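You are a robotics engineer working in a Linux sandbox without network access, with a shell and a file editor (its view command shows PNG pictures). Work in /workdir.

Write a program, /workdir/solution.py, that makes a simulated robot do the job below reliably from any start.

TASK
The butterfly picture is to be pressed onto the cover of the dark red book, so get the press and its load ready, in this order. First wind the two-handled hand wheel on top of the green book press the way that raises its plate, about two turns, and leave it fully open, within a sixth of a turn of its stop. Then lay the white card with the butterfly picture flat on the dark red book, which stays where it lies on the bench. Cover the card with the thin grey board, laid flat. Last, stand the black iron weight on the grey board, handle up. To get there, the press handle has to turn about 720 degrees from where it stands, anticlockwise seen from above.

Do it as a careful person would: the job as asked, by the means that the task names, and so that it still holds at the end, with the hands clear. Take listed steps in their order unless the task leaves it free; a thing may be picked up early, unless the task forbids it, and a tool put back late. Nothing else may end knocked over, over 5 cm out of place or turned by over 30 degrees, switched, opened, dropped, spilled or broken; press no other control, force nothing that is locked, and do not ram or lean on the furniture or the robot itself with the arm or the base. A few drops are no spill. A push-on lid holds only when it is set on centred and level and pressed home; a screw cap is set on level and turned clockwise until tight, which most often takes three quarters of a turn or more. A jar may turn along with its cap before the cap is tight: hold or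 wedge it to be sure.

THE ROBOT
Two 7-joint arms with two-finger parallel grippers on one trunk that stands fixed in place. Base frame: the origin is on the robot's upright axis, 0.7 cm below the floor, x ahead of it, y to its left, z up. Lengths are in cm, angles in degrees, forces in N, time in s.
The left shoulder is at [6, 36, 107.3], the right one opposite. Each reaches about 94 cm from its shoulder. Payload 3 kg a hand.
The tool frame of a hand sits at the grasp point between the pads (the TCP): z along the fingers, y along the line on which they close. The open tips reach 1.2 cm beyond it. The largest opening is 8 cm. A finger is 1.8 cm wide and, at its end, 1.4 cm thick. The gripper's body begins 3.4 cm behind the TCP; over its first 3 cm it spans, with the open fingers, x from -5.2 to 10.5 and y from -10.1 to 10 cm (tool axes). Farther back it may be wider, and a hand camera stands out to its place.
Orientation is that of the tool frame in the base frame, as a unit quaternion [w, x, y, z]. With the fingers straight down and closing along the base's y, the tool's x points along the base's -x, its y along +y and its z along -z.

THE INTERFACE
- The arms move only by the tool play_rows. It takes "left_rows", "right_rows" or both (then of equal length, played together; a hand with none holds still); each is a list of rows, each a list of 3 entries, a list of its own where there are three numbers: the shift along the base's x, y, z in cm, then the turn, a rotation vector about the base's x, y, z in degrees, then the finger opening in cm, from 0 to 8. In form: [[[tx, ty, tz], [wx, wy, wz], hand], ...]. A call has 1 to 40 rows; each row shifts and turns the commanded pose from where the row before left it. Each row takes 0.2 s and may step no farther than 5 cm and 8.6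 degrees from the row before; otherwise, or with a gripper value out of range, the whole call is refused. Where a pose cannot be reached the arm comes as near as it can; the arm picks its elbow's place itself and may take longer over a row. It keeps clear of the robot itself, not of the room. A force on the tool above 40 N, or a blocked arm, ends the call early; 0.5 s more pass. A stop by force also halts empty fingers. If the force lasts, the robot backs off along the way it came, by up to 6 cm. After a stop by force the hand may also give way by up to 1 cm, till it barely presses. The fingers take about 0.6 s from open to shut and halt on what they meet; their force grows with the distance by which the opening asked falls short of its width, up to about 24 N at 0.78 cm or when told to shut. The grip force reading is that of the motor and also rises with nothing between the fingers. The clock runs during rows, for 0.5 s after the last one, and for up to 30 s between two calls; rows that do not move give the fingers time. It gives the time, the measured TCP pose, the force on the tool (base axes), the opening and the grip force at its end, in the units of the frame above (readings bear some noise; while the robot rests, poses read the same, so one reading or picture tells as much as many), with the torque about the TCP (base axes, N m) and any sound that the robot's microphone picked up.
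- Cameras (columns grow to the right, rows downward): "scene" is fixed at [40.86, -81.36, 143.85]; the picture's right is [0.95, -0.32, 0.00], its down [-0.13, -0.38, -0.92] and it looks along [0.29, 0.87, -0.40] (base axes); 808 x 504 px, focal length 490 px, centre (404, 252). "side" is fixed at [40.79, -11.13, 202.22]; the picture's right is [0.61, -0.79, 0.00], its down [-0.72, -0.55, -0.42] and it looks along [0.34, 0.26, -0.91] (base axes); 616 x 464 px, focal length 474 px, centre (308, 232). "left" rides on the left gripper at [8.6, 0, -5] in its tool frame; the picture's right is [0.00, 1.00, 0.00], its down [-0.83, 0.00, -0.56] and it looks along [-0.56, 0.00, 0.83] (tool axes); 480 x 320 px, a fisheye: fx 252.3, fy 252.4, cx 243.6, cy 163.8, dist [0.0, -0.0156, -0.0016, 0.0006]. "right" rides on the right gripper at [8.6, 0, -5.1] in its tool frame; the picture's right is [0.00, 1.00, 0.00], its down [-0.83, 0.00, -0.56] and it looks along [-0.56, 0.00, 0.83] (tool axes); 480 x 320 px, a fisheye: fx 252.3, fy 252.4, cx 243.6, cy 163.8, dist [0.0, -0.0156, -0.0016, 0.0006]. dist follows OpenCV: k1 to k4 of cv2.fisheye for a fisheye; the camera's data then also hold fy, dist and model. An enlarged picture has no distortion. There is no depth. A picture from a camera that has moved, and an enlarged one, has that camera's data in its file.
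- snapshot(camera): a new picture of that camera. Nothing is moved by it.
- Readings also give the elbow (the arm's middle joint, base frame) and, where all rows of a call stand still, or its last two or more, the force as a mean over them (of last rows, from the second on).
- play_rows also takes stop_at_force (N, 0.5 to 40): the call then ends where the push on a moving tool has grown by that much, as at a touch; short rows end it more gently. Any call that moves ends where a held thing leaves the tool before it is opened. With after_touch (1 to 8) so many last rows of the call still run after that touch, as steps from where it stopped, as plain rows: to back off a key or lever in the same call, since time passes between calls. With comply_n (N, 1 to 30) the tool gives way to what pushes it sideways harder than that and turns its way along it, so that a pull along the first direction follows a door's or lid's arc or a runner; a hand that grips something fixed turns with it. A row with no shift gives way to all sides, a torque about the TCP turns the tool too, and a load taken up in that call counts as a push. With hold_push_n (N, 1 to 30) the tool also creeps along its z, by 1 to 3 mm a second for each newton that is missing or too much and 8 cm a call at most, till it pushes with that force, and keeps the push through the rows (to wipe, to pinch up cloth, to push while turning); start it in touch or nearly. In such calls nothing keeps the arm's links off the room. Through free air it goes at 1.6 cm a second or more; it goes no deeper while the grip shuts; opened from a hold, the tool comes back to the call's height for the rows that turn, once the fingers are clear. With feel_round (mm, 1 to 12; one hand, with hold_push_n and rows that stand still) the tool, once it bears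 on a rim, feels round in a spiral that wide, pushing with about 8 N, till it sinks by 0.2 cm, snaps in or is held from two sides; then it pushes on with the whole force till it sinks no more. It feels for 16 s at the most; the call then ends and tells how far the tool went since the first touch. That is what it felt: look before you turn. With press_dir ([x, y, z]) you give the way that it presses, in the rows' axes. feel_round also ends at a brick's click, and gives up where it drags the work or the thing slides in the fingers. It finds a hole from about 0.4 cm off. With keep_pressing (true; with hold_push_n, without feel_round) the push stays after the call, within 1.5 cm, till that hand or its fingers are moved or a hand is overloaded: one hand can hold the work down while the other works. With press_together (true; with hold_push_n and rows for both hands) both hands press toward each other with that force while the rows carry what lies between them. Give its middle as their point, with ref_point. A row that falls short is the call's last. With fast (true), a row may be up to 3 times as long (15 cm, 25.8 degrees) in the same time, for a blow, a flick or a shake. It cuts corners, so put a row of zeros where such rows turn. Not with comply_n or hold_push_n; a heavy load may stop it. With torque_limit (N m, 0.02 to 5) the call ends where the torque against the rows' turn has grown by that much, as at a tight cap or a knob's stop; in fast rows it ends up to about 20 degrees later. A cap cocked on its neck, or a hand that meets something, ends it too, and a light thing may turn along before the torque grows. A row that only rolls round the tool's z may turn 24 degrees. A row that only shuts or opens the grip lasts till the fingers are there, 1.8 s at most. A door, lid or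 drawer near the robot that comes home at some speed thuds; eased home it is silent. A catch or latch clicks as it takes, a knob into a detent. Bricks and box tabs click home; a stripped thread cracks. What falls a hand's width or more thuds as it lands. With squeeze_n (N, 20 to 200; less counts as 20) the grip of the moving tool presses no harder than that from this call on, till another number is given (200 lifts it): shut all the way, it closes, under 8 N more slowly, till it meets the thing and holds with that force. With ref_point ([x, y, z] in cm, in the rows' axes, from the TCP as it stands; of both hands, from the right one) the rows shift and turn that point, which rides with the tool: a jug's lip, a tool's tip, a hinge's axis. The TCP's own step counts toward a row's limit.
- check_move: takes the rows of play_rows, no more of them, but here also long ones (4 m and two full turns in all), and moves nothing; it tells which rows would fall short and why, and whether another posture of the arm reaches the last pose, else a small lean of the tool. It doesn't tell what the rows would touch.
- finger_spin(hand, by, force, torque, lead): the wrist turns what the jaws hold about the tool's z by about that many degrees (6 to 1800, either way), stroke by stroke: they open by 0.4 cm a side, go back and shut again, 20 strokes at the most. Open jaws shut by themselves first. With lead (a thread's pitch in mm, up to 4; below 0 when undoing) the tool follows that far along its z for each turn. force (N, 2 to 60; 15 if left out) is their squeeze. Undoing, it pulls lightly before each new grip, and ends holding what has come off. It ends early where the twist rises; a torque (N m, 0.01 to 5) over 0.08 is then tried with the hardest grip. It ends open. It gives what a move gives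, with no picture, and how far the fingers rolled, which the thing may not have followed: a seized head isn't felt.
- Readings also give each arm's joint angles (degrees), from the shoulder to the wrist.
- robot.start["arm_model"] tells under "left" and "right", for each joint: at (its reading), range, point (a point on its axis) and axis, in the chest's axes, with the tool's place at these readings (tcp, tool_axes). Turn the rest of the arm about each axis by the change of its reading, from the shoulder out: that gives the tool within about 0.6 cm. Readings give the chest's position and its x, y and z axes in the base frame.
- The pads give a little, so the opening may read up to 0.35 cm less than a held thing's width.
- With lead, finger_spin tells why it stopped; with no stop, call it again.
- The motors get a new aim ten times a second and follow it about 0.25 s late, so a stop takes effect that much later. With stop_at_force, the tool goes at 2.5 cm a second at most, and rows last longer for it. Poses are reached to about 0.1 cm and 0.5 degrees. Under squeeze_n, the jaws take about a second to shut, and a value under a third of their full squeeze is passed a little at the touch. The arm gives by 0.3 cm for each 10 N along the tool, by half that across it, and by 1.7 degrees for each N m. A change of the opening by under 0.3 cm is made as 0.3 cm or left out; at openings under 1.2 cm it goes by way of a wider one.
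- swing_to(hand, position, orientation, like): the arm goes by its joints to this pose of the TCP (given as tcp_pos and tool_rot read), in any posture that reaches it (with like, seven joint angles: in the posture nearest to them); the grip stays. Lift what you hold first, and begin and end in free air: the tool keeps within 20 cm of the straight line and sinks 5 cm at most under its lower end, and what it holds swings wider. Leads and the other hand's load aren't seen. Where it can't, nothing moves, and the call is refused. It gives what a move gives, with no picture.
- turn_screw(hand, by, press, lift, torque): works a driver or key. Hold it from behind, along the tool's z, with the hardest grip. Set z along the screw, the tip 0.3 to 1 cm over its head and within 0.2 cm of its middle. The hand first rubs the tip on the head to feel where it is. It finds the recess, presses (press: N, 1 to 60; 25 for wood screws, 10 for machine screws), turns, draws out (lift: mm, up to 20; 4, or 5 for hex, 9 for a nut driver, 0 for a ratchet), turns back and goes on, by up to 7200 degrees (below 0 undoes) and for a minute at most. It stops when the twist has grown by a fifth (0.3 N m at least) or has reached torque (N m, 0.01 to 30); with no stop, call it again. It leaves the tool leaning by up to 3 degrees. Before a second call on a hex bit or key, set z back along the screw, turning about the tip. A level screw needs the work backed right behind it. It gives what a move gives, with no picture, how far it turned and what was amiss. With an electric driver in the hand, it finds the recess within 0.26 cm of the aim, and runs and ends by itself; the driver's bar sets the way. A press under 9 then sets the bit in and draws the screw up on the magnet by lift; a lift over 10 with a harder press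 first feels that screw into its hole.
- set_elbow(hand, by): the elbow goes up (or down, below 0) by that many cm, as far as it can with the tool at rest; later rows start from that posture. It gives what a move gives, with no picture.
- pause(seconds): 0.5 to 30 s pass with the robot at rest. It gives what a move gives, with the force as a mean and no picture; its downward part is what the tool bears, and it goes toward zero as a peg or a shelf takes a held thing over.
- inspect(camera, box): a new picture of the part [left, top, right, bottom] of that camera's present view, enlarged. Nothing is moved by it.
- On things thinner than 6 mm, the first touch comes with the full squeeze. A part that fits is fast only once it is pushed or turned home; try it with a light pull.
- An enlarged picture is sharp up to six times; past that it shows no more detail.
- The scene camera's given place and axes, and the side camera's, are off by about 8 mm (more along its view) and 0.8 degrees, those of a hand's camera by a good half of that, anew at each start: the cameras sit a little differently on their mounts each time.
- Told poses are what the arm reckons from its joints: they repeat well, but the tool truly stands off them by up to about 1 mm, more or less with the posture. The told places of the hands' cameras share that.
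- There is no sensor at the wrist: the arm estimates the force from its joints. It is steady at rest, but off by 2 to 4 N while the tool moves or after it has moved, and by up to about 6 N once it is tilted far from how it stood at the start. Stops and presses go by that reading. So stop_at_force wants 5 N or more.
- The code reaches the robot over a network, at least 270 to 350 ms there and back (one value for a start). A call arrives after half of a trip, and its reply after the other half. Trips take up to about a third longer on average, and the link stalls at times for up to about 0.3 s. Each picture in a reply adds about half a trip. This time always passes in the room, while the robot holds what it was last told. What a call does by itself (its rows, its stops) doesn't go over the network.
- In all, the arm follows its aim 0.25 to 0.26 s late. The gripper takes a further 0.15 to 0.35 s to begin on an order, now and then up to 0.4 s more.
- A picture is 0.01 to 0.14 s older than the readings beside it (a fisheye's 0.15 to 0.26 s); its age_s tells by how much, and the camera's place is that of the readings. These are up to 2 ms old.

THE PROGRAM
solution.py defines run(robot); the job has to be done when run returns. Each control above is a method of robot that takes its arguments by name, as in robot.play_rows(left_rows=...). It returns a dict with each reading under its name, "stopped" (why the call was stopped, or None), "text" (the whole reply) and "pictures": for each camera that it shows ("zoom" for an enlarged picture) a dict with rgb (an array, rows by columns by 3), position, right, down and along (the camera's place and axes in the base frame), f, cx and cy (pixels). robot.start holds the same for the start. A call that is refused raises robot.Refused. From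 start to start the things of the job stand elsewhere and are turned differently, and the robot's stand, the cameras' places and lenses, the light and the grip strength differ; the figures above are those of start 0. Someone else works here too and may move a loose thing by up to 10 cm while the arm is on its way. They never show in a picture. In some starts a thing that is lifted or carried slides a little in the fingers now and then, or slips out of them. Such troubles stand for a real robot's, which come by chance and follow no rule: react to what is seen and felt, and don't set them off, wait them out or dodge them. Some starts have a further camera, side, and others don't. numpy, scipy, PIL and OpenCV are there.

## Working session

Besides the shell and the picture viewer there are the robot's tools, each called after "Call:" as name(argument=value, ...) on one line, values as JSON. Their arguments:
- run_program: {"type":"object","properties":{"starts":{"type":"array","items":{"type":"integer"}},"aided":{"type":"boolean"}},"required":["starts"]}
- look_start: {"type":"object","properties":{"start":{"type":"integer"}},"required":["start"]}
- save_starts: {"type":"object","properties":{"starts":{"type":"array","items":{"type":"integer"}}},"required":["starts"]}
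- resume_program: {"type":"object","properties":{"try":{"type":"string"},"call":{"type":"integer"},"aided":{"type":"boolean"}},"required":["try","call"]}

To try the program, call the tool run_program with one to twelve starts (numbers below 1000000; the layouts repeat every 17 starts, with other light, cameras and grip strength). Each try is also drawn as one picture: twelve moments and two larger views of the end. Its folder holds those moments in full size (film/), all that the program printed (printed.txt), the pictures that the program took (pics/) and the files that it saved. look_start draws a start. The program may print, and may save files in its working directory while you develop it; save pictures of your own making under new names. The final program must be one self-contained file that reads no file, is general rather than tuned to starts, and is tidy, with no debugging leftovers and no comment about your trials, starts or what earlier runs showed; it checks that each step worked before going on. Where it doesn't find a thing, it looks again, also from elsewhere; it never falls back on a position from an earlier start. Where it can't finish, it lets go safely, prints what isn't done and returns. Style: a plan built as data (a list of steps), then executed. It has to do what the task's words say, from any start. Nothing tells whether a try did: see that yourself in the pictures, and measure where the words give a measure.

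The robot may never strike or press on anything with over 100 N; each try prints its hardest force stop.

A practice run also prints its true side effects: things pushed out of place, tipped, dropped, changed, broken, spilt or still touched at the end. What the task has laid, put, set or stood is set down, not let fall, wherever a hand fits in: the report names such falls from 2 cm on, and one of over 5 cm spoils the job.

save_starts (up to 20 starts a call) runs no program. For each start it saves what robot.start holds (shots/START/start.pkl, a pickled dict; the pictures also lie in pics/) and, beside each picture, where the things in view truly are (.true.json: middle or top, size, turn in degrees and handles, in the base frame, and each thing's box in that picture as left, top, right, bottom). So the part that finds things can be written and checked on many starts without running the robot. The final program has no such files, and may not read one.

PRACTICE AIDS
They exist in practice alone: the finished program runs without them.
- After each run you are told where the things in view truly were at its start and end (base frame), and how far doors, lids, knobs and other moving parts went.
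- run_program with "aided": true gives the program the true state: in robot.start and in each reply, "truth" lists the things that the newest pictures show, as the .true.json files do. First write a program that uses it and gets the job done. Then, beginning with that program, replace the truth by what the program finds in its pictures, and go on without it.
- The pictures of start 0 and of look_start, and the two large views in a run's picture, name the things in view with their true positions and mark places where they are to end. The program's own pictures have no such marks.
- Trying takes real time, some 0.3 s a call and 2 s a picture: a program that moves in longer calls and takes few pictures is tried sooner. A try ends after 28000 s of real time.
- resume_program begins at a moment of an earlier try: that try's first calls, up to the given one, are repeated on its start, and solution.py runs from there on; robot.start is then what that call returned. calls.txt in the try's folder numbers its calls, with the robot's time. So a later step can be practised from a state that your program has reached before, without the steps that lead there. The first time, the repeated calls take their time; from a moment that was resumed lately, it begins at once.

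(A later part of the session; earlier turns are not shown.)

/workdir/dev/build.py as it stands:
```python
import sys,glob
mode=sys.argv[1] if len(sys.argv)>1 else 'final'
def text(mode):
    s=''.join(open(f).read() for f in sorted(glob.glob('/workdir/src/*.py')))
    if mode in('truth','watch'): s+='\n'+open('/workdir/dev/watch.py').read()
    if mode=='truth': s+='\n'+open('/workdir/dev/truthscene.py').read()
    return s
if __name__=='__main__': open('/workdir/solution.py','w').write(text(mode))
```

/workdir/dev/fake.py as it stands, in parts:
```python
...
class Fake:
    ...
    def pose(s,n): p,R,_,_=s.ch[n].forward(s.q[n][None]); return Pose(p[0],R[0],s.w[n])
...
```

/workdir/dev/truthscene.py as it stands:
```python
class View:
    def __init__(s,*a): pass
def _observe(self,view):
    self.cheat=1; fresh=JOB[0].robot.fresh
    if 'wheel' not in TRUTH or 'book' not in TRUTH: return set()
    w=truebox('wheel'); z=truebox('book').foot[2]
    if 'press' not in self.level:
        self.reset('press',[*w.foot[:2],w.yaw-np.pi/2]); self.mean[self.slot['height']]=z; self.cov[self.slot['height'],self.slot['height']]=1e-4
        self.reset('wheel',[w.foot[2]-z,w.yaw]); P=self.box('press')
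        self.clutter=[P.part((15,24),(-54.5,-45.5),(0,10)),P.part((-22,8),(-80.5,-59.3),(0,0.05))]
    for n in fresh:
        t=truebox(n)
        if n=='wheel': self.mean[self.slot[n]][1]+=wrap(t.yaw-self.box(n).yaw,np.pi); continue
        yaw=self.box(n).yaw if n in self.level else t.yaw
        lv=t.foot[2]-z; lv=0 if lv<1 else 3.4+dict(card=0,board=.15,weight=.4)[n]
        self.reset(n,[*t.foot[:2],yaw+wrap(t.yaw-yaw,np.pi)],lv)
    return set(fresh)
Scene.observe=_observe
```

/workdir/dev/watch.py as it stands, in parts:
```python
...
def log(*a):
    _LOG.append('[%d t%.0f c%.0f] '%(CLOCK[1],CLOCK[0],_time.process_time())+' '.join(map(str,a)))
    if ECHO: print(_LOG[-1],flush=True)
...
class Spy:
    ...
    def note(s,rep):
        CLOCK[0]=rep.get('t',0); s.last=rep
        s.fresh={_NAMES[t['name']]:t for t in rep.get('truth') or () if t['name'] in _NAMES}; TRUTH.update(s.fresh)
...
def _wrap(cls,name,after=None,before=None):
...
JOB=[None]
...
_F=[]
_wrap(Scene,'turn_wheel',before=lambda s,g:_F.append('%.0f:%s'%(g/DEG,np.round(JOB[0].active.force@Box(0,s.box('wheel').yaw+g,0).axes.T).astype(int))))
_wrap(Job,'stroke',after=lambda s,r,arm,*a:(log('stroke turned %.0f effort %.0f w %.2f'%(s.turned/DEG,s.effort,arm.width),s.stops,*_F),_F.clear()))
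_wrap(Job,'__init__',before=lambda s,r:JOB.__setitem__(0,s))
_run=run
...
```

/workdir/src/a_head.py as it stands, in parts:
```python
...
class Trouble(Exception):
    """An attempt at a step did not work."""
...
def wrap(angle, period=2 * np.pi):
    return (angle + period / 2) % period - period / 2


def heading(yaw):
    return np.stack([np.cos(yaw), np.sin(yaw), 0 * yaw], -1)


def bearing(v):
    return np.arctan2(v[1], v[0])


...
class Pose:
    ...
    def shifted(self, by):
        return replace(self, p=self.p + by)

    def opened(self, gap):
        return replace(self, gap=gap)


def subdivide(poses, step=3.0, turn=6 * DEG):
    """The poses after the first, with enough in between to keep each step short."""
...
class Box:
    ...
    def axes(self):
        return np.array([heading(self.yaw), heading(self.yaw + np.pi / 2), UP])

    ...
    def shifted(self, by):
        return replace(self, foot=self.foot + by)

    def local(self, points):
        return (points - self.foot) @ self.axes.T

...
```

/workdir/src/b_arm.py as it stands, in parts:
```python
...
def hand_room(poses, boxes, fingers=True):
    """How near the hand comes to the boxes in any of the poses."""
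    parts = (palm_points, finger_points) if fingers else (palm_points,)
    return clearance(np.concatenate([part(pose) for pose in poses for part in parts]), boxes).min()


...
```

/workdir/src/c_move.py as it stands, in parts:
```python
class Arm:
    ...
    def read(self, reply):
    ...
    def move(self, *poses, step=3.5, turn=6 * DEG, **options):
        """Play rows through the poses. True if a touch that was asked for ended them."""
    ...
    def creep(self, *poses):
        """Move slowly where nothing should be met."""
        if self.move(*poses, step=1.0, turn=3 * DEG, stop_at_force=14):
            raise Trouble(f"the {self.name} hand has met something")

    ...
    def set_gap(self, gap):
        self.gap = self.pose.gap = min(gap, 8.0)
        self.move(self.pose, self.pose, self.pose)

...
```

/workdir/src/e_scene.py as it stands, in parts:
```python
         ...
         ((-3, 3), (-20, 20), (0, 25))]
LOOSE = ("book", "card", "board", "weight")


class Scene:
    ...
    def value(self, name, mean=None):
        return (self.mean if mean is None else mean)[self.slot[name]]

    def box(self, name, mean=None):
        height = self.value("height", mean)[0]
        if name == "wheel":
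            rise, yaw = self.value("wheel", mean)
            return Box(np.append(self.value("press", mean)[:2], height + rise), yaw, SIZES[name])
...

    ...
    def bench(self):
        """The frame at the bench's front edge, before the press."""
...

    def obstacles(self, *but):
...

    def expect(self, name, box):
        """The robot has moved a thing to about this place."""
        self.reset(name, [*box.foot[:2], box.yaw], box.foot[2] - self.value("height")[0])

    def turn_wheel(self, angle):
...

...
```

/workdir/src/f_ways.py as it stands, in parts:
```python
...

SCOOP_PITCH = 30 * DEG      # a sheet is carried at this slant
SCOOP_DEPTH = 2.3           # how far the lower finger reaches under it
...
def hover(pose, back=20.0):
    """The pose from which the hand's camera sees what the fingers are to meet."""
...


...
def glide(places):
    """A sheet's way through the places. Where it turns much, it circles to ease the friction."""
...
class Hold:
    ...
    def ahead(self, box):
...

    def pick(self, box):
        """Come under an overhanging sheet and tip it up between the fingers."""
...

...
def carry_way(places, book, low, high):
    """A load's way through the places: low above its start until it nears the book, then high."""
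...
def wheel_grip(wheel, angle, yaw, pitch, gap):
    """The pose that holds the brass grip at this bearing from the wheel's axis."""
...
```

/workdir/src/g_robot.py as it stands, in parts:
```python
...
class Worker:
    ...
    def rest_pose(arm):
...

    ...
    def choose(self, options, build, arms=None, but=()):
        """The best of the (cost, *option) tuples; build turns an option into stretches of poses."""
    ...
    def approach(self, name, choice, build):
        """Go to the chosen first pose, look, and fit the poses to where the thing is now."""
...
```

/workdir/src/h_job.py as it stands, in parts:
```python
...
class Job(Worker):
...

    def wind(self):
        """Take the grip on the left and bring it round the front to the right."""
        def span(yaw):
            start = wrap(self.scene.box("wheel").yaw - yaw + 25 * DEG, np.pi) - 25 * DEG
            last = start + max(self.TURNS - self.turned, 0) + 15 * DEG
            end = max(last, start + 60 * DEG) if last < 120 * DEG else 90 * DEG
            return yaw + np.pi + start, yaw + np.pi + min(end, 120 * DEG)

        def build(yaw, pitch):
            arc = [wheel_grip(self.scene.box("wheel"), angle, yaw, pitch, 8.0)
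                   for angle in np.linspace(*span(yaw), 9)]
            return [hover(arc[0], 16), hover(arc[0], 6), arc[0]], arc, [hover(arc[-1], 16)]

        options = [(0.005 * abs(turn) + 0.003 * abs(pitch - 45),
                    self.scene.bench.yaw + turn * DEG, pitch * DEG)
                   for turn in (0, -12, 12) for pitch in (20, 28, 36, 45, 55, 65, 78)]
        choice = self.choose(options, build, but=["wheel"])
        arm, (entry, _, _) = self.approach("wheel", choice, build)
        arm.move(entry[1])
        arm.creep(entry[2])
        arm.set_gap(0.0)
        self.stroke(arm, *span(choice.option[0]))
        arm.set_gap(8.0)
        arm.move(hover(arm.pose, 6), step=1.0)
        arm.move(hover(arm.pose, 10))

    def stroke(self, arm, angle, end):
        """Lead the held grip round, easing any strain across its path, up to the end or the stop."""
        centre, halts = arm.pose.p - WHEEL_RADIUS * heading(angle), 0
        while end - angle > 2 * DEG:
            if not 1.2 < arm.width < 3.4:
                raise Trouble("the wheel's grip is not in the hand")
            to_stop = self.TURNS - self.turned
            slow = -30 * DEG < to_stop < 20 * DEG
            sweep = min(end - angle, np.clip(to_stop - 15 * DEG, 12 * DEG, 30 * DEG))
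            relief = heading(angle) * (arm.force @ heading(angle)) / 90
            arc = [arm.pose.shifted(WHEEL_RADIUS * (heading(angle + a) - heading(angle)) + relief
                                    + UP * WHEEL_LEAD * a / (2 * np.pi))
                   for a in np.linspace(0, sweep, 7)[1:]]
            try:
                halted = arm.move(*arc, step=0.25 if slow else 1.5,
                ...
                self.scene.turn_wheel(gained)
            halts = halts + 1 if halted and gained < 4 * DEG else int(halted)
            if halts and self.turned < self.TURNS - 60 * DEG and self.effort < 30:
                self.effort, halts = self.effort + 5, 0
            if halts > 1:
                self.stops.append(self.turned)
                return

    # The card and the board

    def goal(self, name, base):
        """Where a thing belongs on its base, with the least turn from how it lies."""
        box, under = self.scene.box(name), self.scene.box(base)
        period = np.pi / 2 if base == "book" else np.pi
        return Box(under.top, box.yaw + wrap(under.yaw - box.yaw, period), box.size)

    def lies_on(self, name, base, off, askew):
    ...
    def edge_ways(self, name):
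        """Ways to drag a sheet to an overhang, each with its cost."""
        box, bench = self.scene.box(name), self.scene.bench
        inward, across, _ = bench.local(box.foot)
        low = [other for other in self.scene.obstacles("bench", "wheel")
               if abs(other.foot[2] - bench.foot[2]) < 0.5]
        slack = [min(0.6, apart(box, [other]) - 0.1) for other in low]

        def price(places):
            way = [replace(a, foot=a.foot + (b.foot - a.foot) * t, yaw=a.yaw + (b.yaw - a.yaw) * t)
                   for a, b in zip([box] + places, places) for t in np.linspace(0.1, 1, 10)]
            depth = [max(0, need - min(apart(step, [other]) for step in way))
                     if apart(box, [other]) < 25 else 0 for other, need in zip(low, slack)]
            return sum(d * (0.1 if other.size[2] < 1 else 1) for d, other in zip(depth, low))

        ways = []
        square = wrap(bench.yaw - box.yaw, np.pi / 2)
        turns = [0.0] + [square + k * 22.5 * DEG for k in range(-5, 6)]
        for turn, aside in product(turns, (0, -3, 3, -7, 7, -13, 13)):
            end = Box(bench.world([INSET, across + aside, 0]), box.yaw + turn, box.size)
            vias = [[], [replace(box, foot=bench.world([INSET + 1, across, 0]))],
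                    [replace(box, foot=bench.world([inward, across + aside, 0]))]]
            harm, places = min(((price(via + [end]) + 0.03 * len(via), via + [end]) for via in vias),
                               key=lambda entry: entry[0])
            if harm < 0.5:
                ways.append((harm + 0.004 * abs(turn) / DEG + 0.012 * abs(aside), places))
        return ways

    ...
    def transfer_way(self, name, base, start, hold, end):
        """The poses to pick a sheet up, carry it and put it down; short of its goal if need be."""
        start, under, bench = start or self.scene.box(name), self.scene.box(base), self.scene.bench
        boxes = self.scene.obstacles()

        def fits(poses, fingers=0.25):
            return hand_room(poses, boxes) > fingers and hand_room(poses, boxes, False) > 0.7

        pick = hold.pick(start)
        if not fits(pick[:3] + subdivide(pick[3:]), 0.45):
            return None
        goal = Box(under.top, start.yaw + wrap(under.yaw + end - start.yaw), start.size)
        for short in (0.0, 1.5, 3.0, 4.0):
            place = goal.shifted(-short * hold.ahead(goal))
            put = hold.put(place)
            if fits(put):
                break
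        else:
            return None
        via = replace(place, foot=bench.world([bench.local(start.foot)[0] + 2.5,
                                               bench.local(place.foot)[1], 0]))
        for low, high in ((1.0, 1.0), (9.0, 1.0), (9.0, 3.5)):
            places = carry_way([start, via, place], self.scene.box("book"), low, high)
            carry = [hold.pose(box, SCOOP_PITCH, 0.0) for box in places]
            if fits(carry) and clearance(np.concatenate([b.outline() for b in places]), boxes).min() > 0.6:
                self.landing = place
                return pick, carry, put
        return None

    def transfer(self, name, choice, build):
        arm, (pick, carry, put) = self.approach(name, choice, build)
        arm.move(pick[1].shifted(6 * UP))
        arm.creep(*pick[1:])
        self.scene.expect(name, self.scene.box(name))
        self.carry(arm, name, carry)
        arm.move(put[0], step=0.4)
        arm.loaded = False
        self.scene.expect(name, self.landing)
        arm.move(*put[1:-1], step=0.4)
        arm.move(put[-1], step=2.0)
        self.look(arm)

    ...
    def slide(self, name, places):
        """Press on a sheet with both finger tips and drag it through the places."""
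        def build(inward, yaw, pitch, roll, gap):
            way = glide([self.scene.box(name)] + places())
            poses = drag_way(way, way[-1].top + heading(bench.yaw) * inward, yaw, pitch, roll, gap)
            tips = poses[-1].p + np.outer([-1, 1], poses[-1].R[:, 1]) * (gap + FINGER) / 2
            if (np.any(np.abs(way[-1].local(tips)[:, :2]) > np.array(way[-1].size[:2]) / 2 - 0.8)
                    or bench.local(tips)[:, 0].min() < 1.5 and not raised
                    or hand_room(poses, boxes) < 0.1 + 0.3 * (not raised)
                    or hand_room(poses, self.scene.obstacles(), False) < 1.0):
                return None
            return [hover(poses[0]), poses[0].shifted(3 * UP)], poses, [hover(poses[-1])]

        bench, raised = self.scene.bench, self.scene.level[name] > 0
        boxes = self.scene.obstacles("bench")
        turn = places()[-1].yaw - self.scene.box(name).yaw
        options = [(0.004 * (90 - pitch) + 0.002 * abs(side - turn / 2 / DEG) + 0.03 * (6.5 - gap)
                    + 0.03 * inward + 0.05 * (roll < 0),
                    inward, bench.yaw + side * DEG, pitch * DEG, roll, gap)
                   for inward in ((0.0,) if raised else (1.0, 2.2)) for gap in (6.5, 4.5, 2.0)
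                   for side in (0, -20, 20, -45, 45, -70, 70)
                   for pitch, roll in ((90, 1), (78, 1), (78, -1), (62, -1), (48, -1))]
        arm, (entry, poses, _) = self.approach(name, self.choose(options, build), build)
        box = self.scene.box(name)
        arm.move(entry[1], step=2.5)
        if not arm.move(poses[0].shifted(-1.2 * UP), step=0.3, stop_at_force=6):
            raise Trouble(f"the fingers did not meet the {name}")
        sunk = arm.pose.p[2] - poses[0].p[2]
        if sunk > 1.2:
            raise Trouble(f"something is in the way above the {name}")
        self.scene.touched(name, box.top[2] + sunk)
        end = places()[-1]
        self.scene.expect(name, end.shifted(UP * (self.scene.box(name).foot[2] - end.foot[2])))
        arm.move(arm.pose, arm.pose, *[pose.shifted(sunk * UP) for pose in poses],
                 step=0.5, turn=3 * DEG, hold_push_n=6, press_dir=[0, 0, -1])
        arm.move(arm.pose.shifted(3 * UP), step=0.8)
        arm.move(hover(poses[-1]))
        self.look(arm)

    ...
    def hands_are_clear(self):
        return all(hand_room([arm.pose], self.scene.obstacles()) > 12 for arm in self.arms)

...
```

```bash
cd /workdir; python - <<'E'
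s=open('src/h_job.py').read()
s=s.replace("ways.append((harm + 0.004 * abs(turn) / DEG + 0.012 * abs(aside), places))","ways.append((harm + 0.005 * abs(turn) / DEG + 0.01 * abs(aside), places))")
s=s.replace('''            if fits(put):
                break
''','''            far = book.local(place.foot + hold.ahead(goal) * goal.size[hold.quarter % 2] / 2)
            if np.all(np.abs(far[:2]) < np.array(book.size[:2]) / 2 - 1.2) and fits(put):
                break
''').replace('''        boxes = self.scene.obstacles()

        def fits''','''        boxes, book = self.scene.obstacles(), self.scene.box("book")

        def fits''').replace('carry_way([start, via, place], self.scene.box("book"), low, high)','carry_way([start, via, place], book, low, high)')
s=s.replace('''        return all(hand_room([arm.pose], self.scene.obstacles()) > 12 for arm in self.arms)''','''        return all(np.linalg.norm(arm.pose.p - self.rest_pose(arm).p) < 10 for arm in self.arms)''')
s=s.replace('''        def build(inward, yaw, pitch, roll, gap):
            way = glide([self.scene.box(name)] + places())
''','''        def build(share, inward, yaw, pitch, roll, gap):
            way = glide([self.scene.box(name)] + places())
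            way = way[:int(share * len(way)) + 1]
''').replace('''                return None
            return [hover(poses[0]), poses[0].shifted(3 * UP)]''','''                return None
            self.landing = way[-1]
            return [hover(poses[0]), poses[0].shifted(3 * UP)]''')
s=s.replace('''        options = [(0.004 * (90 - pitch) + 0.002 * abs(side - turn / 2 / DEG) + 0.03 * (6.5 - gap)
                    + 0.03 * inward + 0.05 * (roll < 0),
                    inward, bench.yaw + side * DEG, pitch * DEG, roll, gap)
                   for inward in ((0.0,) if raised else (1.0, 2.2)) for gap in (6.5, 4.5, 2.0)
                   for side in (0, -20, 20, -45, 45, -70, 70)
''','''        options = [(0.004 * (90 - pitch) + 0.002 * abs(side - share * turn / 2 / DEG)
                    + 0.03 * (6.5 - gap + inward) + 0.05 * (roll < 0) + 0.5 * (1 - share),
                    share, inward, bench.yaw + side * DEG, pitch * DEG, roll, gap)
                   for share in (1.0, 0.5) for inward in ((0.0,) if raised else (1.0, 2.2, 0.0))
                   for gap in (6.5, 4.5, 2.0) for side in (0, -15, 15, -30, 30, -50, 50, -70, 70)
''')
s=s.replace('''        end = places()[-1]
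        self.scene.expect(name, end.shifted(UP * (self.scene.box(name).foot[2] - end.foot[2])))
''','''        self.scene.expect(name, self.landing, self.scene.level[name])
''')
s=s.replace("self.scene.expect(name, self.scene.box(name))","self.scene.expect(name, self.scene.box(name), 0.0)")
s=s.replace("self.scene.expect(name, self.landing)","self.scene.expect(name, self.landing, LEVELS[name])")
open('src/h_job.py','w').write(s)
s=open('src/e_scene.py').read()
s=s.replace('''    def expect(self, name, box):''','''    def expect(self, name, box, level):''').replace('box.foot[2] - self.value("height")[0])','level)')
s=s.replace('''LOOSE = ("book", "card", "board", "weight")
''','''LOOSE = ("book", "card", "board", "weight")
LEVELS = dict(zip(LOOSE, np.cumsum([0] + [SIZES[name][2] for name in LOOSE])))     # when stacked
''')
open('src/e_scene.py','w').write(s)
E
cd dev; export OMP_NUM_THREADS=1; (timeout 560 python fake.py 0 7 8 1 > /tmp/o1 2>&1 & timeout 560 python fake.py 0 14 2 3 > /tmp/o2 2>&1; wait); cut -c1-250 /tmp/o1 /tmp/o2; cd /tmp/f;  for i in 7 14; do grep -v -e ' look ' -e look_at -e stroke -e wind -e touched log_0_$i.txt | head -22 | cut -c1-170; done
```

```text
7 cpu 41 t 394 calls 176 slides 6 swings 5 miss 0 min score 0.01 []
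8 cpu 23 t 361 calls 167 slides 5 swings 10 miss 0 min score -0.16 []
1 cpu 16 t 335 calls 150 slides 4 swings 3 miss 0 min score 0.41 []
14 cpu 38 t 374 calls 169 slides 6 swings 8 miss 0 min score 0.0 []
2 cpu 17 t 322 calls 138 slides 3 swings 2 miss 0 min score 0.41 []
3 cpu 19 t 357 calls 161 slides 5 swings 5 miss 0 min score 0.64 []
[92 t210 c20]  choose transfer_way ('0.42', 'left', '', '(1.90 -15.58 0.00 45.0) Hold(q0 a2.5 s0 r1) 3.14')
[92 t210 c20] slide card (6.03 -8.58 0.00 89.8) -> (1.90 -15.58 0.00 45.0)
[92 t210 c21]  choose slide ('0.57', 'left', '', '0.50 0.00 0.53 1.57 1 6.50')
[100 t224 c21]  choose transfer_way None
[100 t224 c30]  choose transfer_way ('0.43', 'left', '', '(1.90 -15.16 0.00 45.0) Hold(q0 a2.5 s0 r1) 3.14')
[100 t224 c30] slide card (4.52 -12.16 0.00 69.1) -> (2.90 -12.16 0.00 69.1) (1.90 -15.16 0.00 45.0)
[100 t224 c31]  choose slide ('0.98', 'left', '', '1.00 0.00 0.79 1.57 1 6.50')
[108 t241 c32]  choose transfer_way None
[108 t241 c35]  choose transfer_way ('0.54', 'left', 'swing 55', '(1.90 -15.02 0.00 45.0) Hold(q0 a2.5 s0 r1) 3.14')
[108 t241 c35] slide card (2.11 -15.02 0.00 47.4) -> (1.90 -15.02 0.00 45.0)
[108 t241 c35]  choose slide ('1.00', 'left', '', '1.00 0.00 0.79 1.57 1 6.50')
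[116 t253 c36]  choose transfer_way ('0.57', 'left', '', 'None Hold(q0 a2.5 s0 r1) 3.14')
[116 t253 c36] transfer card
[122 t274 c36]  carried card 0.15 25 [0 0 0] to (15.43 -29.60 3.40 -0.2)
[126 t282 c36] slide card (15.11 -29.61 3.40 -0.1) -> (16.93 -29.61 3.40 -0.2)
[126 t282 c36]  choose slide ('1.00', 'left', '', '1.00 0.00 0.79 1.57 1 6.50')
[134 t297 c39]  choose transfer_way ('0.98', 'left', '', '(1.90 -50.20 0.00 -10.2) Hold(q0 a-0.7 s0 r1) 0')
[134 t297 c39] slide board (22.32 -50.20 0.00 -10.2) -> (1.90 -50.20 0.00 -10.2)
[134 t297 c39]  choose slide ('1.00', 'left', '', '1.00 0.00 0.79 1.57 1 6.50')
[143 t317 c40]  choose transfer_way ('0.98', 'left', '', 'None Hold(q0 a-0.7 s0 r1) 0')
[143 t317 c40] transfer board
[149 t340 c40]  carried board 0.15 25 [0 0 0] to (16.81 -29.61 3.55 -0.1)
[85 t188 c19]  choose transfer_way ('0.53', 'left', 'swing 62', '(1.90 -8.29 0.00 45.0) Hold(q0 a2.5 s0 r1) 3.14')
[85 t188 c19] slide card (6.10 -8.29 0.00 -89.6) -> (1.90 -8.29 0.00 45.0)
[85 t188 c20]  choose slide ('0.54', 'left', '', '0.50 0.00 0.48 1.57 1 6.50')
[93 t202 c20]  choose transfer_way None
[93 t202 c29]  choose transfer_way ('0.63', 'left', 'swing 68', '(1.90 -8.15 0.00 45.0) Hold(q0 a2.5 s0 r1) 3.14')
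[93 t202 c29] slide card (3.66 -8.15 0.00 69.5) -> (1.90 -8.15 0.00 45.0)
[93 t202 c29]  choose slide ('0.98', 'left', '', '1.00 0.00 0.74 1.57 1 6.50')
[101 t219 c30]  choose transfer_way None
[101 t219 c32]  choose transfer_way ('0.73', 'left', 'swing 78', '(1.90 -8.18 0.00 45.0) Hold(q0 a2.5 s0 r1) 3.14')
[101 t219 c32] slide card (2.02 -8.18 0.00 47.5) -> (1.90 -8.18 0.00 45.0)
[101 t219 c32]  choose slide ('1.00', 'left', '', '1.00 0.00 0.74 1.57 1 6.50')
[109 t230 c33]  choose transfer_way ('0.74', 'left', 'swing 80', 'None Hold(q0 a2.5 s0 r1) 3.14')
[109 t230 c33] transfer card
[117 t255 c33]  carried card 0.15 25 [0 0 0] to (15.60 -29.29 3.40 0.4)
[121 t263 c33] slide card (15.27 -29.32 3.40 0.4) -> (17.10 -29.28 3.40 0.4)
[121 t263 c33]  choose slide ('1.00', 'left', '', '1.00 0.00 0.74 1.57 1 6.50')
[129 t277 c37]  choose transfer_way ('0.96', 'left', '', '(1.90 -47.55 0.00 -21.6) Hold(q0 a-1.4 s0 r1) 0')
[129 t277 c37] slide board (15.10 -47.55 0.00 -21.6) -> (1.90 -47.55 0.00 -21.6)
[129 t277 c37]  choose slide ('1.00', 'left', '', '1.00 0.00 0.74 1.57 1 6.50')
[137 t294 c37]  choose transfer_way ('0.96', 'left', '', 'None Hold(q0 a-1.4 s0 r1) 0')
[137 t294 c37] transfer board
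[143 t317 c37]  carried board 0.15 25 [0 0 0] to (16.97 -29.28 3.55 0.4)
```

```bash
cd /workdir; python - <<'E'
s=open('src/h_job.py').read()
s=s.replace('''        start, under, bench = start or self.scene.box(name), self.scene.box(base), self.scene.bench
''','''        margin = 0.75 if start else 0.4
        start, under, bench = start or self.scene.box(name), self.scene.box(base), self.scene.bench
''').replace("subdivide(pick[3:]), 0.45)","subdivide(pick[3:]), margin)")
open('src/h_job.py','w').write(s)
E
python dev/build.py truth
```

```text
(no output)
```

Call:
run_program(starts=[0,7], aided=true)

```text
start 0: the program ran to its end; ended at 386 s after 154 calls; force stops 1, the hardest at 44 N; side effects: none; picture: runs/011_start0/film.png
truly, at the start (base frame, cm): press handle middle [83.0, 26.0, 110.0], turned to 720.0 degrees (shut 0.0, open 2340.0); mounted butterfly drawing middle [64.0, 18.7, 82.7], turned 90.0 degrees; red book middle [75.0, -2.3, 84.4], turned 90.0 degrees; cover board middle [66.7, -21.8, 82.8], turned 156.0 degrees; iron weight middle [80.7, -24.8, 86.5], turned -134.0 degrees
truly, at the end (base frame, cm): press handle middle [83.0, 26.0, 112.0], turned to 1.2 degrees (shut 0.0, open 2340.0); mounted butterfly drawing middle [64.0, 18.7, 82.7], turned 90.0 degrees; red book middle [75.0, -2.3, 84.4], turned 90.0 degrees; cover board middle [66.7, -21.8, 82.8], turned 156.0 degrees; iron weight middle [80.7, -24.8, 86.5], turned -134.0 degrees
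truly, parts that move: press handle turns from 0 (shut) to 2340 (open) degrees: 720 at the start, -0 to 720.1 on the way, 1.2 at the end; press platen slides from 0 (shut) to 65 (open) mm: 20 at the start, 0 to 20 on the way, 0 at the end; left bench drawer slides from 0 (shut) to 320 (open) mm: 0 at the start, 0 to 0 on the way, 0 at the end
Done: find the press and its load
wind the press fully open: stopped in row 6 (left hand): the held thing left the tool; the commanded pose is now the measured one
wind the press fully open: stopped in row 4 (left hand): the force on the tool passed its limit at 44 N (the readings are from after the stop); the commanded pose is now the measured one
wind the press fully open: stopped in row 11 (left hand): the held thing left the tool; the commanded pose is now the measured one
wind the press fully open: the wheel has moved
wind the press fully open: the wheel's grip is not in the hand
wind the press fully open: the wheel has moved
wind the press fully open: stopped in row 8 (left hand): the held thing left the tool; the commanded pose is now the measured one
wind the press fully open: the wheel has moved
wind the press fully open: stopped in row 6 (left hand): the held thing left the tool; the commanded pose is now the measured one
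wind the press fully open: the wheel has moved
Not done: wind the press fully open; lay the card on the book; cover the card with the board; stand the weight on the board; take the hands clear

start 7: the program ran to its end; ended at 466 s after 190 calls; force stops 7, the hardest at 58 N; side effects: none; picture: runs/011_start7/film.png
truly, at the start (base frame, cm): press handle middle [44.5, 78.4, 109.7], turned to 720.0 degrees (shut 0.0, open 2340.0); mounted butterfly drawing middle [37.2, 58.9, 82.5], turned 135.0 degrees; red book middle [59.8, 51.8, 84.1], turned 135.0 degrees; cover board middle [78.2, 41.1, 82.5], turned -55.0 degrees; iron weight middle [75.0, 62.5, 86.2], turned 164.0 degrees
truly, at the end (base frame, cm): press handle middle [44.5, 78.4, 111.7], turned to 0.2 degrees (shut 0.0, open 2340.0); mounted butterfly drawing middle [37.2, 58.9, 82.5], turned 135.0 degrees; red book middle [59.8, 51.8, 84.1], turned 135.0 degrees; cover board middle [78.2, 41.1, 82.5], turned -55.0 degrees; iron weight middle [75.0, 62.5, 86.2], turned 164.0 degrees
truly, parts that move: press handle turns from 0 (shut) to 2340 (open) degrees: 720 at the start, -0 to 720 on the way, 0.2 at the end; right bench drawer slides from 0 (shut) to 320 (open) mm: 0 at the start, 0 to 0 on the way, 0 at the end; press platen slides from 0 (shut) to 65 (open) mm: 20 at the start, 0 to 20 on the way, 0 at the end; left bench drawer slides from 0 (shut) to 320 (open) mm: 0 at the start, 0 to 0 on the way, 0 at the end
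Done: find the press and its load
wind the press fully open: the wheel's grip is not in the hand
wind the press fully open: stopped in row 5 (left hand): the held thing left the tool; the commanded pose is now the measured one
wind the press fully open: stopped in row 5 (left hand): the held thing left the tool; the commanded pose is now the measured one
wind the press fully open: stopped in row 10 (left hand): the held thing left the tool; the commanded pose is now the measured one
wind the press fully open: stopped in row 6 (left hand): the force on the tool passed its limit at 50 N (the readings are from after the stop); the commanded pose is now the measured one
wind the press fully open: stopped in row 8 (left hand): the force on the tool passed its limit at 55 N (the readings are from after the stop); the commanded pose is now the measured one
wind the press fully open: stopped in row 8 (left hand): the force on the tool passed its limit at 50 N (the readings are from after the stop); the commanded pose is now the measured one
wind the press fully open: stopped in row 7 (left hand): the force on the tool passed its limit at 50 N (the readings are from after the stop); the commanded pose is now the measured one
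wind the press fully open: stopped in row 7 (left hand): the force on the tool passed its limit at 58 N (the readings are from after the stop); the commanded pose is now the measured one
wind the press fully open: stopped in row 6 (left hand): the force on the tool passed its limit at 58 N (the readings are from after the stop); the commanded pose is now the measured one
wind the press fully open: stopped in row 5 (left hand): the force on the tool passed its limit at 41 N (the readings are from after the stop); the commanded pose is now the measured one
Not done: wind the press fully open; lay the card on the book; cover the card with the board; stand the weight on the board; take the hands clear
```

```bash
cd /workdir; for i in 0 7; do grep -v -e look_at runs/011_start$i/log.txt | sed -E 's/(board|book|card|weight)\([^)]*\)//g' | tail -n +8 | cut -c1-330 | head -36; done; sed -n 14,50p runs/011_start0/calls.txt | cut -c1-170
```

```text
[16 t0 c1]  look left     wheel(25.00 0.00 29.50 -90.0)now 720.0 turned 0
[16 t0 c1]  choose wind ('1.00', 'left', '', '-0.00 0.79')
[18 t0 c1]  look left     wheel(25.00 0.00 29.50 -90.0)now 720.0 turned 0
[28 t68 c1]   STOP play_rows stopped in row 6 (left hand): the held thing left the tool; the commanded pose is now the measured one
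[28 t68 c1] TROUBLE wind stopped in row 6 (left hand): the held thing left the tool; the commanded pose is now the measured one
[33 t83 c1]  choose wind ('1.00', 'left', '', '-0.00 0.79')
[35 t0 c1]  look left     wheel(25.00 0.00 30.00 -86.0)now 536.0 turned 182
[44 t115 c1] stroke turned 358 effort 22 w 1.81 [] 29:[ 5 -2  0] 21:[4 2 1] 16:[6 1 1] 30:[18 -4  3] 31:[14 -5  4] 30:[12 -6  6] 24:[ 1 -3  2] 29:[-5  3  2] 29:[-19   5   2] 32:[-17   4   7] 31:[-12   4   6] 30:[-8  3  8] 24:[-6  5  7]
[47 t122 c1]  choose wind ('1.00', 'left', '', '-0.00 0.79')
[49 t0 c1]  look left     wheel(25.00 0.00 30.49 -89.2)now 359.1 turned 358
[58 t154 c1] stroke turned 537 effort 22 w 1.95 [] 29:[ 4 -3  2] 29:[18 -4  2] 32:[16 -5  4] 31:[13 -4  7] 30:[ 9 -4  9] 27:[ 6 -5  8]
[61 t160 c1]  choose wind ('1.00', 'left', '', '-0.00 0.79')
[63 t0 c1]  look left     wheel(25.00 0.00 30.99 -88.3)now 178.5 turned 537
[74 t196 c1]   STOP play_rows stopped in row 4 (left hand): the force on the tool passed its limit at 44 N (the readings are from after the stop); the commanded pose is now the mea
[74 t196 c1] TROUBLE wind stopped in row 4 (left hand): the force on the tool passed its limit at 44 N (the readings are from after the stop); the commanded pose is now the measured one
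[79 t210 c1]  choose wind ('1.00', 'left', '', '-0.00 0.79')
[81 t0 c1]  look left     wheel(25.00 0.00 31.49 -90.0)now 0.0 turned 716
[85 t224 c1]   STOP play_rows stopped in row 11 (left hand): the held thing left the tool; the commanded pose is now the measured one
[85 t224 c1] TROUBLE wind stopped in row 11 (left hand): the held thing left the tool; the commanded pose is now the measured one
[90 t238 c1]  choose wind ('1.00', 'left', '', '-0.00 0.79')
[92 t0 c1]  look left     wheel(25.00 0.00 31.52 87.5)now 2.6 turned 727
[92 t0 c1] TROUBLE wind the wheel has moved
[97 t254 c1]  choose wind ('1.00', 'left', '', '-0.00 0.79')
[99 t0 c1]  look left     wheel(25.00 0.00 31.52 87.5)now 2.6 turned 727
[103 t267 c1] TROUBLE wind the wheel's grip is not in the hand
[108 t280 c2]  choose wind ('1.00', 'left', '', '-0.00 0.79')
[110 t0 c2]  look left     wheel(25.00 0.00 31.55 83.2)now 6.8 turned 737
[110 t0 c2] TROUBLE wind the wheel has moved
[115 t295 c2]  choose wind ('1.00', 'left', '', '-0.00 0.79')
[117 t0 c2]  look left     wheel(25.00 0.00 31.55 83.2)now 6.8 turned 737
[122 t311 c2]   STOP play_rows stopped in row 8 (left hand): the held thing left the tool; the commanded pose is now the measured one
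[122 t311 c2] TROUBLE wind stopped in row 8 (left hand): the held thing left the tool; the commanded pose is now the measured one
[127 t324 c2]  choose wind ('1.00', 'left', '', '-0.00 0.79')
[129 t0 c2]  look left     wheel(25.00 0.00 31.59 85.7)now 4.5 turned 754
[129 t0 c2] TROUBLE wind the wheel has moved
[134 t339 c2]  choose wind ('1.00', 'left', '', '-0.00 0.79')
[30 t0 c2]  look left     wheel(25.00 -0.00 29.50 -90.0)now 720.0 turned 0
[30 t0 c2]  choose wind ('1.00', 'left', '', '0.79 0.79')
[32 t0 c2]  look left     wheel(25.00 -0.00 29.50 -90.0)now 720.0 turned 0
[40 t82 c2] TROUBLE wind the wheel's grip is not in the hand
[45 t96 c2]  choose wind ('1.00', 'left', '', '0.79 0.79')
[47 t0 c2]  look left     wheel(25.00 -0.00 29.81 20.8)now 609.0 turned 112
[53 t115 c2] stroke turned 181 effort 32 w 2.10 [] 29:[ 5 -6  0] 17:[ 3  0 -1] 19:[ 6  2 -2] 22:[5 0 0] 25:[12 -1  3] 29:[-4 -6 -1] 30:[-3 -3  2] 10:[ 0 -2  2]
[56 t121 c2]  choose wind ('1.00', 'left', '', '0.79 0.79')
[58 t0 c2]  look left     wheel(25.00 -0.00 30.00 85.6)now 544.3 turned 181
[67 t154 c2]   STOP play_rows stopped in row 5 (left hand): the held thing left the tool; the commanded pose is now the measured one
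[67 t154 c2] TROUBLE wind stopped in row 5 (left hand): the held thing left the tool; the commanded pose is now the measured one
[72 t167 c2]  choose wind ('1.00', 'left', '', '0.79 0.79')
[74 t0 c2]  look left     wheel(25.00 -0.00 30.50 87.8)now 362.0 turned 360
[83 t199 c2]   STOP play_rows stopped in row 5 (left hand): the held thing left the tool; the commanded pose is now the measured one
[83 t199 c2] TROUBLE wind stopped in row 5 (left hand): the held thing left the tool; the commanded pose is now the measured one
[88 t213 c2]  choose wind ('1.00', 'left', '', '0.79 0.79')
[90 t0 c2]  look left     wheel(25.00 -0.00 30.98 86.6)now 183.1 turned 534
[100 t247 c2]   STOP play_rows stopped in row 10 (left hand): the held thing left the tool; the commanded pose is now the measured one
[100 t247 c2] TROUBLE wind stopped in row 10 (left hand): the held thing left the tool; the commanded pose is now the measured one
[105 t261 c2]  choose wind ('1.00', 'left', '', '0.79 0.79')
[107 t0 c2]  look left     wheel(25.00 -0.00 31.48 -90.0)now 0.0 turned 714
[112 t276 c2]   STOP play_rows stopped in row 6 (left hand): the force on the tool passed its limit at 50 N (the readings are from after the stop); the commanded pose is now the mea
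[112 t276 c2] TROUBLE wind stopped in row 6 (left hand): the force on the tool passed its limit at 50 N (the readings are from after the stop); the commanded pose is now the measured one
[117 t289 c2]  choose wind ('1.00', 'left', '', '0.79 0.79')
[119 t0 c2]  look left     wheel(25.00 -0.00 31.49 89.5)now 0.0 turned 715
[124 t304 c2]   STOP play_rows stopped in row 8 (left hand): the force on the tool passed its limit at 55 N (the readings are from after the stop); the commanded pose is now the mea
[124 t304 c2] TROUBLE wind stopped in row 8 (left hand): the force on the tool passed its limit at 55 N (the readings are from after the stop); the commanded pose is now the measured one
[129 t318 c2]  choose wind ('1.00', 'left', '', '0.79 0.79')
[131 t0 c2]  look left     wheel(25.00 -0.00 31.49 89.5)now 0.0 turned 717
[136 t334 c3]   STOP play_rows stopped in row 8 (left hand): the force on the tool passed its limit at 50 N (the readings are from after the stop); the commanded pose is now the mea
[136 t334 c3] TROUBLE wind stopped in row 8 (left hand): the force on the tool passed its limit at 50 N (the readings are from after the stop); the commanded pose is now the measured one
[141 t348 c3]  choose wind ('1.00', 'left', '', '0.79 0.79')
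[143 t0 c3]  look left     wheel(25.00 -0.00 31.50 89.7)now 0.0 turned 719
[148 t363 c3]   STOP play_rows stopped in row 7 (left hand): the force on the tool passed its limit at 50 N (the readings are from after the stop); the commanded pose is now the mea
[148 t363 c3] TROUBLE wind stopped in row 7 (left hand): the force on the tool passed its limit at 50 N (the readings are from after the stop); the commanded pose is now the measured one
[153 t376 c3]  choose wind ('1.00', 'left', '', '0.79 0.79')
14 29.2 s snapshot
15 32.4 s play_rows
16 32.8 s snapshot
17 35.9 s play_rows
18 36.3 s snapshot
19 38.7 s play_rows
20 42.0 s play_rows
21 44.2 s play_rows
22 48.0 s play_rows
23 51.3 s play_rows
24 54.3 s play_rows
25 58.0 s play_rows
26 61.7 s play_rows
27 65.5 s play_rows
28 68.5 s play_rows
29 69.9 s pause
30 72.6 s play_rows
31 75.0 s play_rows
32 80.7 s play_rows
33 83.2 s play_rows
34 85.8 s play_rows
35 86.2 s snapshot
36 88.0 s play_rows
37 91.3 s play_rows
38 93.4 s play_rows
39 97.1 s play_rows
40 100.8 s play_rows
41 104.5 s play_rows
42 108.2 s play_rows
43 111.9 s play_rows
44 115.0 s play_rows
45 117.7 s play_rows
46 120.0 s play_rows
47 121.5 s play_rows
48 124.0 s play_rows
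49 124.4 s snapshot
50 126.1 s play_rows
```

View /workdir/runs/011_start0/film.png

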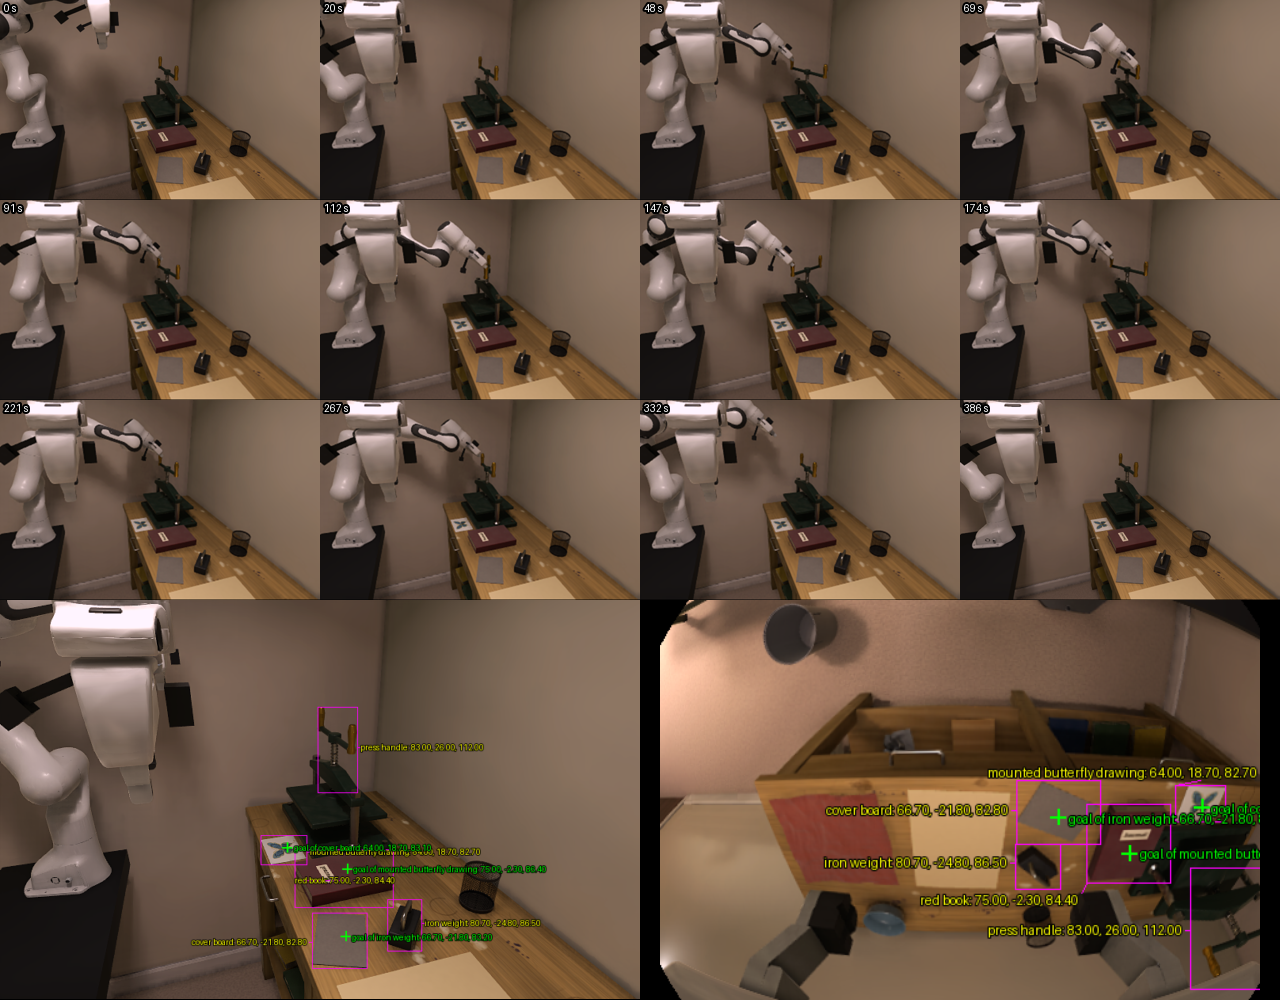

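```bash
cd /workdir; python - <<'E'
s=open('src/h_job.py').read()
i=s.index("    def wind(self):"); j=s.index("    # The card and the board")
s=s[:i]+'''    def wind(self):
        """Take the grip on the left and bring it round the front to the right."""
        def span(yaw):
            start = wrap(self.scene.box("wheel").yaw - yaw + 25 * DEG, np.pi) - 25 * DEG
            last = start + max(self.TURNS - self.turned, 0) + 15 * DEG
            end = max(last, start + 60 * DEG) if last < 120 * DEG else 90 * DEG
            return yaw + np.pi + start, yaw + np.pi + min(end, 120 * DEG)

        def build(yaw, lean, pitch):
            start, end = span(yaw)
            arc = [wheel_grip(self.scene.box("wheel"), angle + sweep, yaw + lean + sweep, pitch, 8.0)
                   for angle in np.linspace(start, end - STROKE, 6) for sweep in (0, STROKE)]
            return [hover(arc[0], 16), hover(arc[0], 6)], arc, [hover(arc[-1], 10)]

        options = [(0.005 * abs(lean) + 0.003 * abs(pitch - 45),
                    self.scene.bench.yaw, lean * DEG - STROKE / 2, pitch * DEG)
                   for lean in (0, -10, 10) for pitch in (20, 28, 36, 45, 55, 65, 78)]
        choice = self.choose(options, build, but=["wheel"])
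        arm, (entry, _, _) = self.approach("wheel", choice, build)
        yaw, lean, pitch = choice.option
        (angle, end), halts = span(yaw), 0
        arm.move(entry[1])
        while end - angle > 3 * DEG and halts < 2:
            gained, halted = self.stroke(arm, angle, end, yaw + lean, pitch, self.effort + 5 * halts)
            angle += gained
            halts = halts + 1 if halted and gained < 4 * DEG else int(halted)
            if halts and self.turned < self.TURNS - 60 * DEG and self.effort < 27:
                self.effort, halts = self.effort + 5, 0
        if halts > 1:
            self.stops.append(self.turned)
        arm.set_gap(8.0)
        arm.move(hover(arm.pose, 6), step=1.5)
        arm.move(hover(arm.pose, 4))

    def stroke(self, arm, angle, end, yaw, pitch, effort):
        """Take a fresh hold and turn hand and wheel together: the angle gained, and if it halted."""
        wheel, to_stop = self.scene.box("wheel"), self.TURNS - self.turned
        sweep = min(end - angle, STROKE)
        if -STROKE < to_stop < sweep + 10 * DEG:
            step = 0.25
        else:
            step = 1.5
        arm.creep(wheel_grip(wheel, angle, yaw, pitch, max(arm.gap, 4.4)))
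        free = arm.pose.opened(0.0)
        arm.set_gap(0.0)
        if not 1.7 < arm.width < 3.2:
            raise Trouble("the wheel's grip is not in the hand")
        # Shutting pulls the hand onto the grip's true circle; the rows count from where it was.
        wheel = wheel.shifted(heading(angle) * ((arm.pose.p - free.p) @ heading(angle)))
        arm.pose = free
        arc = [wheel_grip(wheel.shifted(UP * WHEEL_LEAD * a / (2 * np.pi)), angle + a, yaw + a, pitch, 0.0)
               for a in np.linspace(0, sweep, 7)[1:]]
        try:
            halted = arm.move(*arc, step=step, stop_at_force=effort)
        finally:
            gained = wrap(bearing(arm.pose.p - wheel.foot) - angle)
            self.turned += gained
            self.scene.turn_wheel(gained)
        arm.set_gap(4.4)
        return gained, halted

'''+s[j:]
open('src/h_job.py','w').write(s)
s=open('src/f_ways.py').read()
s=s.replace("SCOOP_PITCH =","STROKE = 30 * DEG           # the wheel's turn in one hold\nSCOOP_PITCH =",1)
open('src/f_ways.py','w').write(s)
s=open('dev/watch.py').read()
i=s.index("_wrap(Scene,'turn_wheel'"); j=s.index("_wrap(Job,'__init__'")
s=s[:i]+'''_wrap(Scene,'turn_wheel',before=lambda s,g:_F.append('%.0f:%s%.1f'%(g/DEG,np.round(JOB[0].active.force@Box(0,bearing(JOB[0].active.pose.p-s.box('wheel').foot),0).axes.T).astype(int),JOB[0].active.width)))
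_wrap(Job,'wind',after=lambda s,r:(log('stroke turned %.0f effort %.0f'%(s.turned/DEG,s.effort),np.degrees(s.stops),*_F),_F.clear()))
'''+s[j:]
s=s.replace("CLOCK[0]=rep.get('t',0)","CLOCK[0]=rep.get('t',CLOCK[0])")
open('dev/watch.py','w').write(s)
E
cat > dev/show.sh <<'E'
#!/bin/bash
# compact log: show.sh rundir
grep -v -e 'choose look_at' $1/log.txt | awk '/ look /{l=$0; next} {if(l!=""&&ENVIRON["L"]!="")print l; l=""; print}' | sed -E "s/; the commanded pose is now the measured one//; s/ c[0-9]+\]/]/; s/'//g" | cut -c1-${W:-200}
E
chmod +x dev/show.sh; cd dev; export OMP_NUM_THREADS=1; (timeout 560 python fake.py 0 7 9 1 > /tmp/o1 2>&1 & timeout 560 python fake.py 0 14 16 11 > /tmp/o2 2>&1; wait); cut -c1-250 /tmp/o1 /tmp/o2; grep -h "choose wind" /tmp/f/log_0_{7,9,1,14,16,11}.txt | cut -d' ' -f5- | uniq -c; python build.py truth
```

```text
7 cpu 38 t 540 calls 254 slides 6 swings 12 miss 0 min score 0.01 []
9 cpu 15 t 477 calls 226 slides 4 swings 5 miss 0 min score 0.4 []
1 cpu 17 t 496 calls 231 slides 4 swings 7 miss 0 min score 0.4 []
14 cpu 37 t 522 calls 247 slides 6 swings 13 miss 0 min score 0.0 []
16 cpu 20 t 489 calls 231 slides 5 swings 5 miss 0 min score 0.46 []
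11 cpu 11 t 481 calls 226 slides 4 swings 6 miss 0 min score 0.72 []
      1 choose wind ('0.79', 'left', 'swing 78', '0.79 -0.26 0.96')
      2 choose wind ('0.80', 'left', 'swing 71', '0.79 -0.26 0.96')
      1 choose wind ('0.80', 'left', 'swing 70', '0.79 -0.26 0.96')
      1 choose wind ('0.77', 'left', 'swing 102', '0.01 -0.26 0.96')
      2 choose wind ('0.80', 'left', 'swing 61', '0.01 -0.26 0.96')
      1 choose wind ('0.80', 'left', 'swing 60', '0.01 -0.26 0.96')
      1 choose wind ('0.77', 'left', 'swing 101', '-0.10 -0.26 0.96')
      2 choose wind ('0.80', 'left', 'swing 62', '-0.10 -0.26 0.96')
      1 choose wind ('0.80', 'left', 'swing 60', '-0.10 -0.09 0.79')
      1 choose wind ('0.80', 'left', 'swing 67', '0.74 -0.26 0.96')
      1 choose wind ('0.78', 'left', 'swing 91', '0.74 -0.26 0.96')
      2 choose wind ('0.79', 'left', 'swing 73', '0.74 -0.26 0.96')
      1 choose wind ('0.80', 'left', 'swing 63', '0.01 -0.26 0.96')
      2 choose wind ('0.81', 'left', 'swing 60', '0.01 -0.26 0.96')
      1 choose wind ('0.81', 'left', 'swing 48', '0.01 -0.09 0.79')
      1 choose wind ('0.78', 'left', 'swing 91', '0.08 -0.26 0.96')
      3 choose wind ('0.80', 'left', 'swing 62', '0.08 -0.26 0.96')
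```

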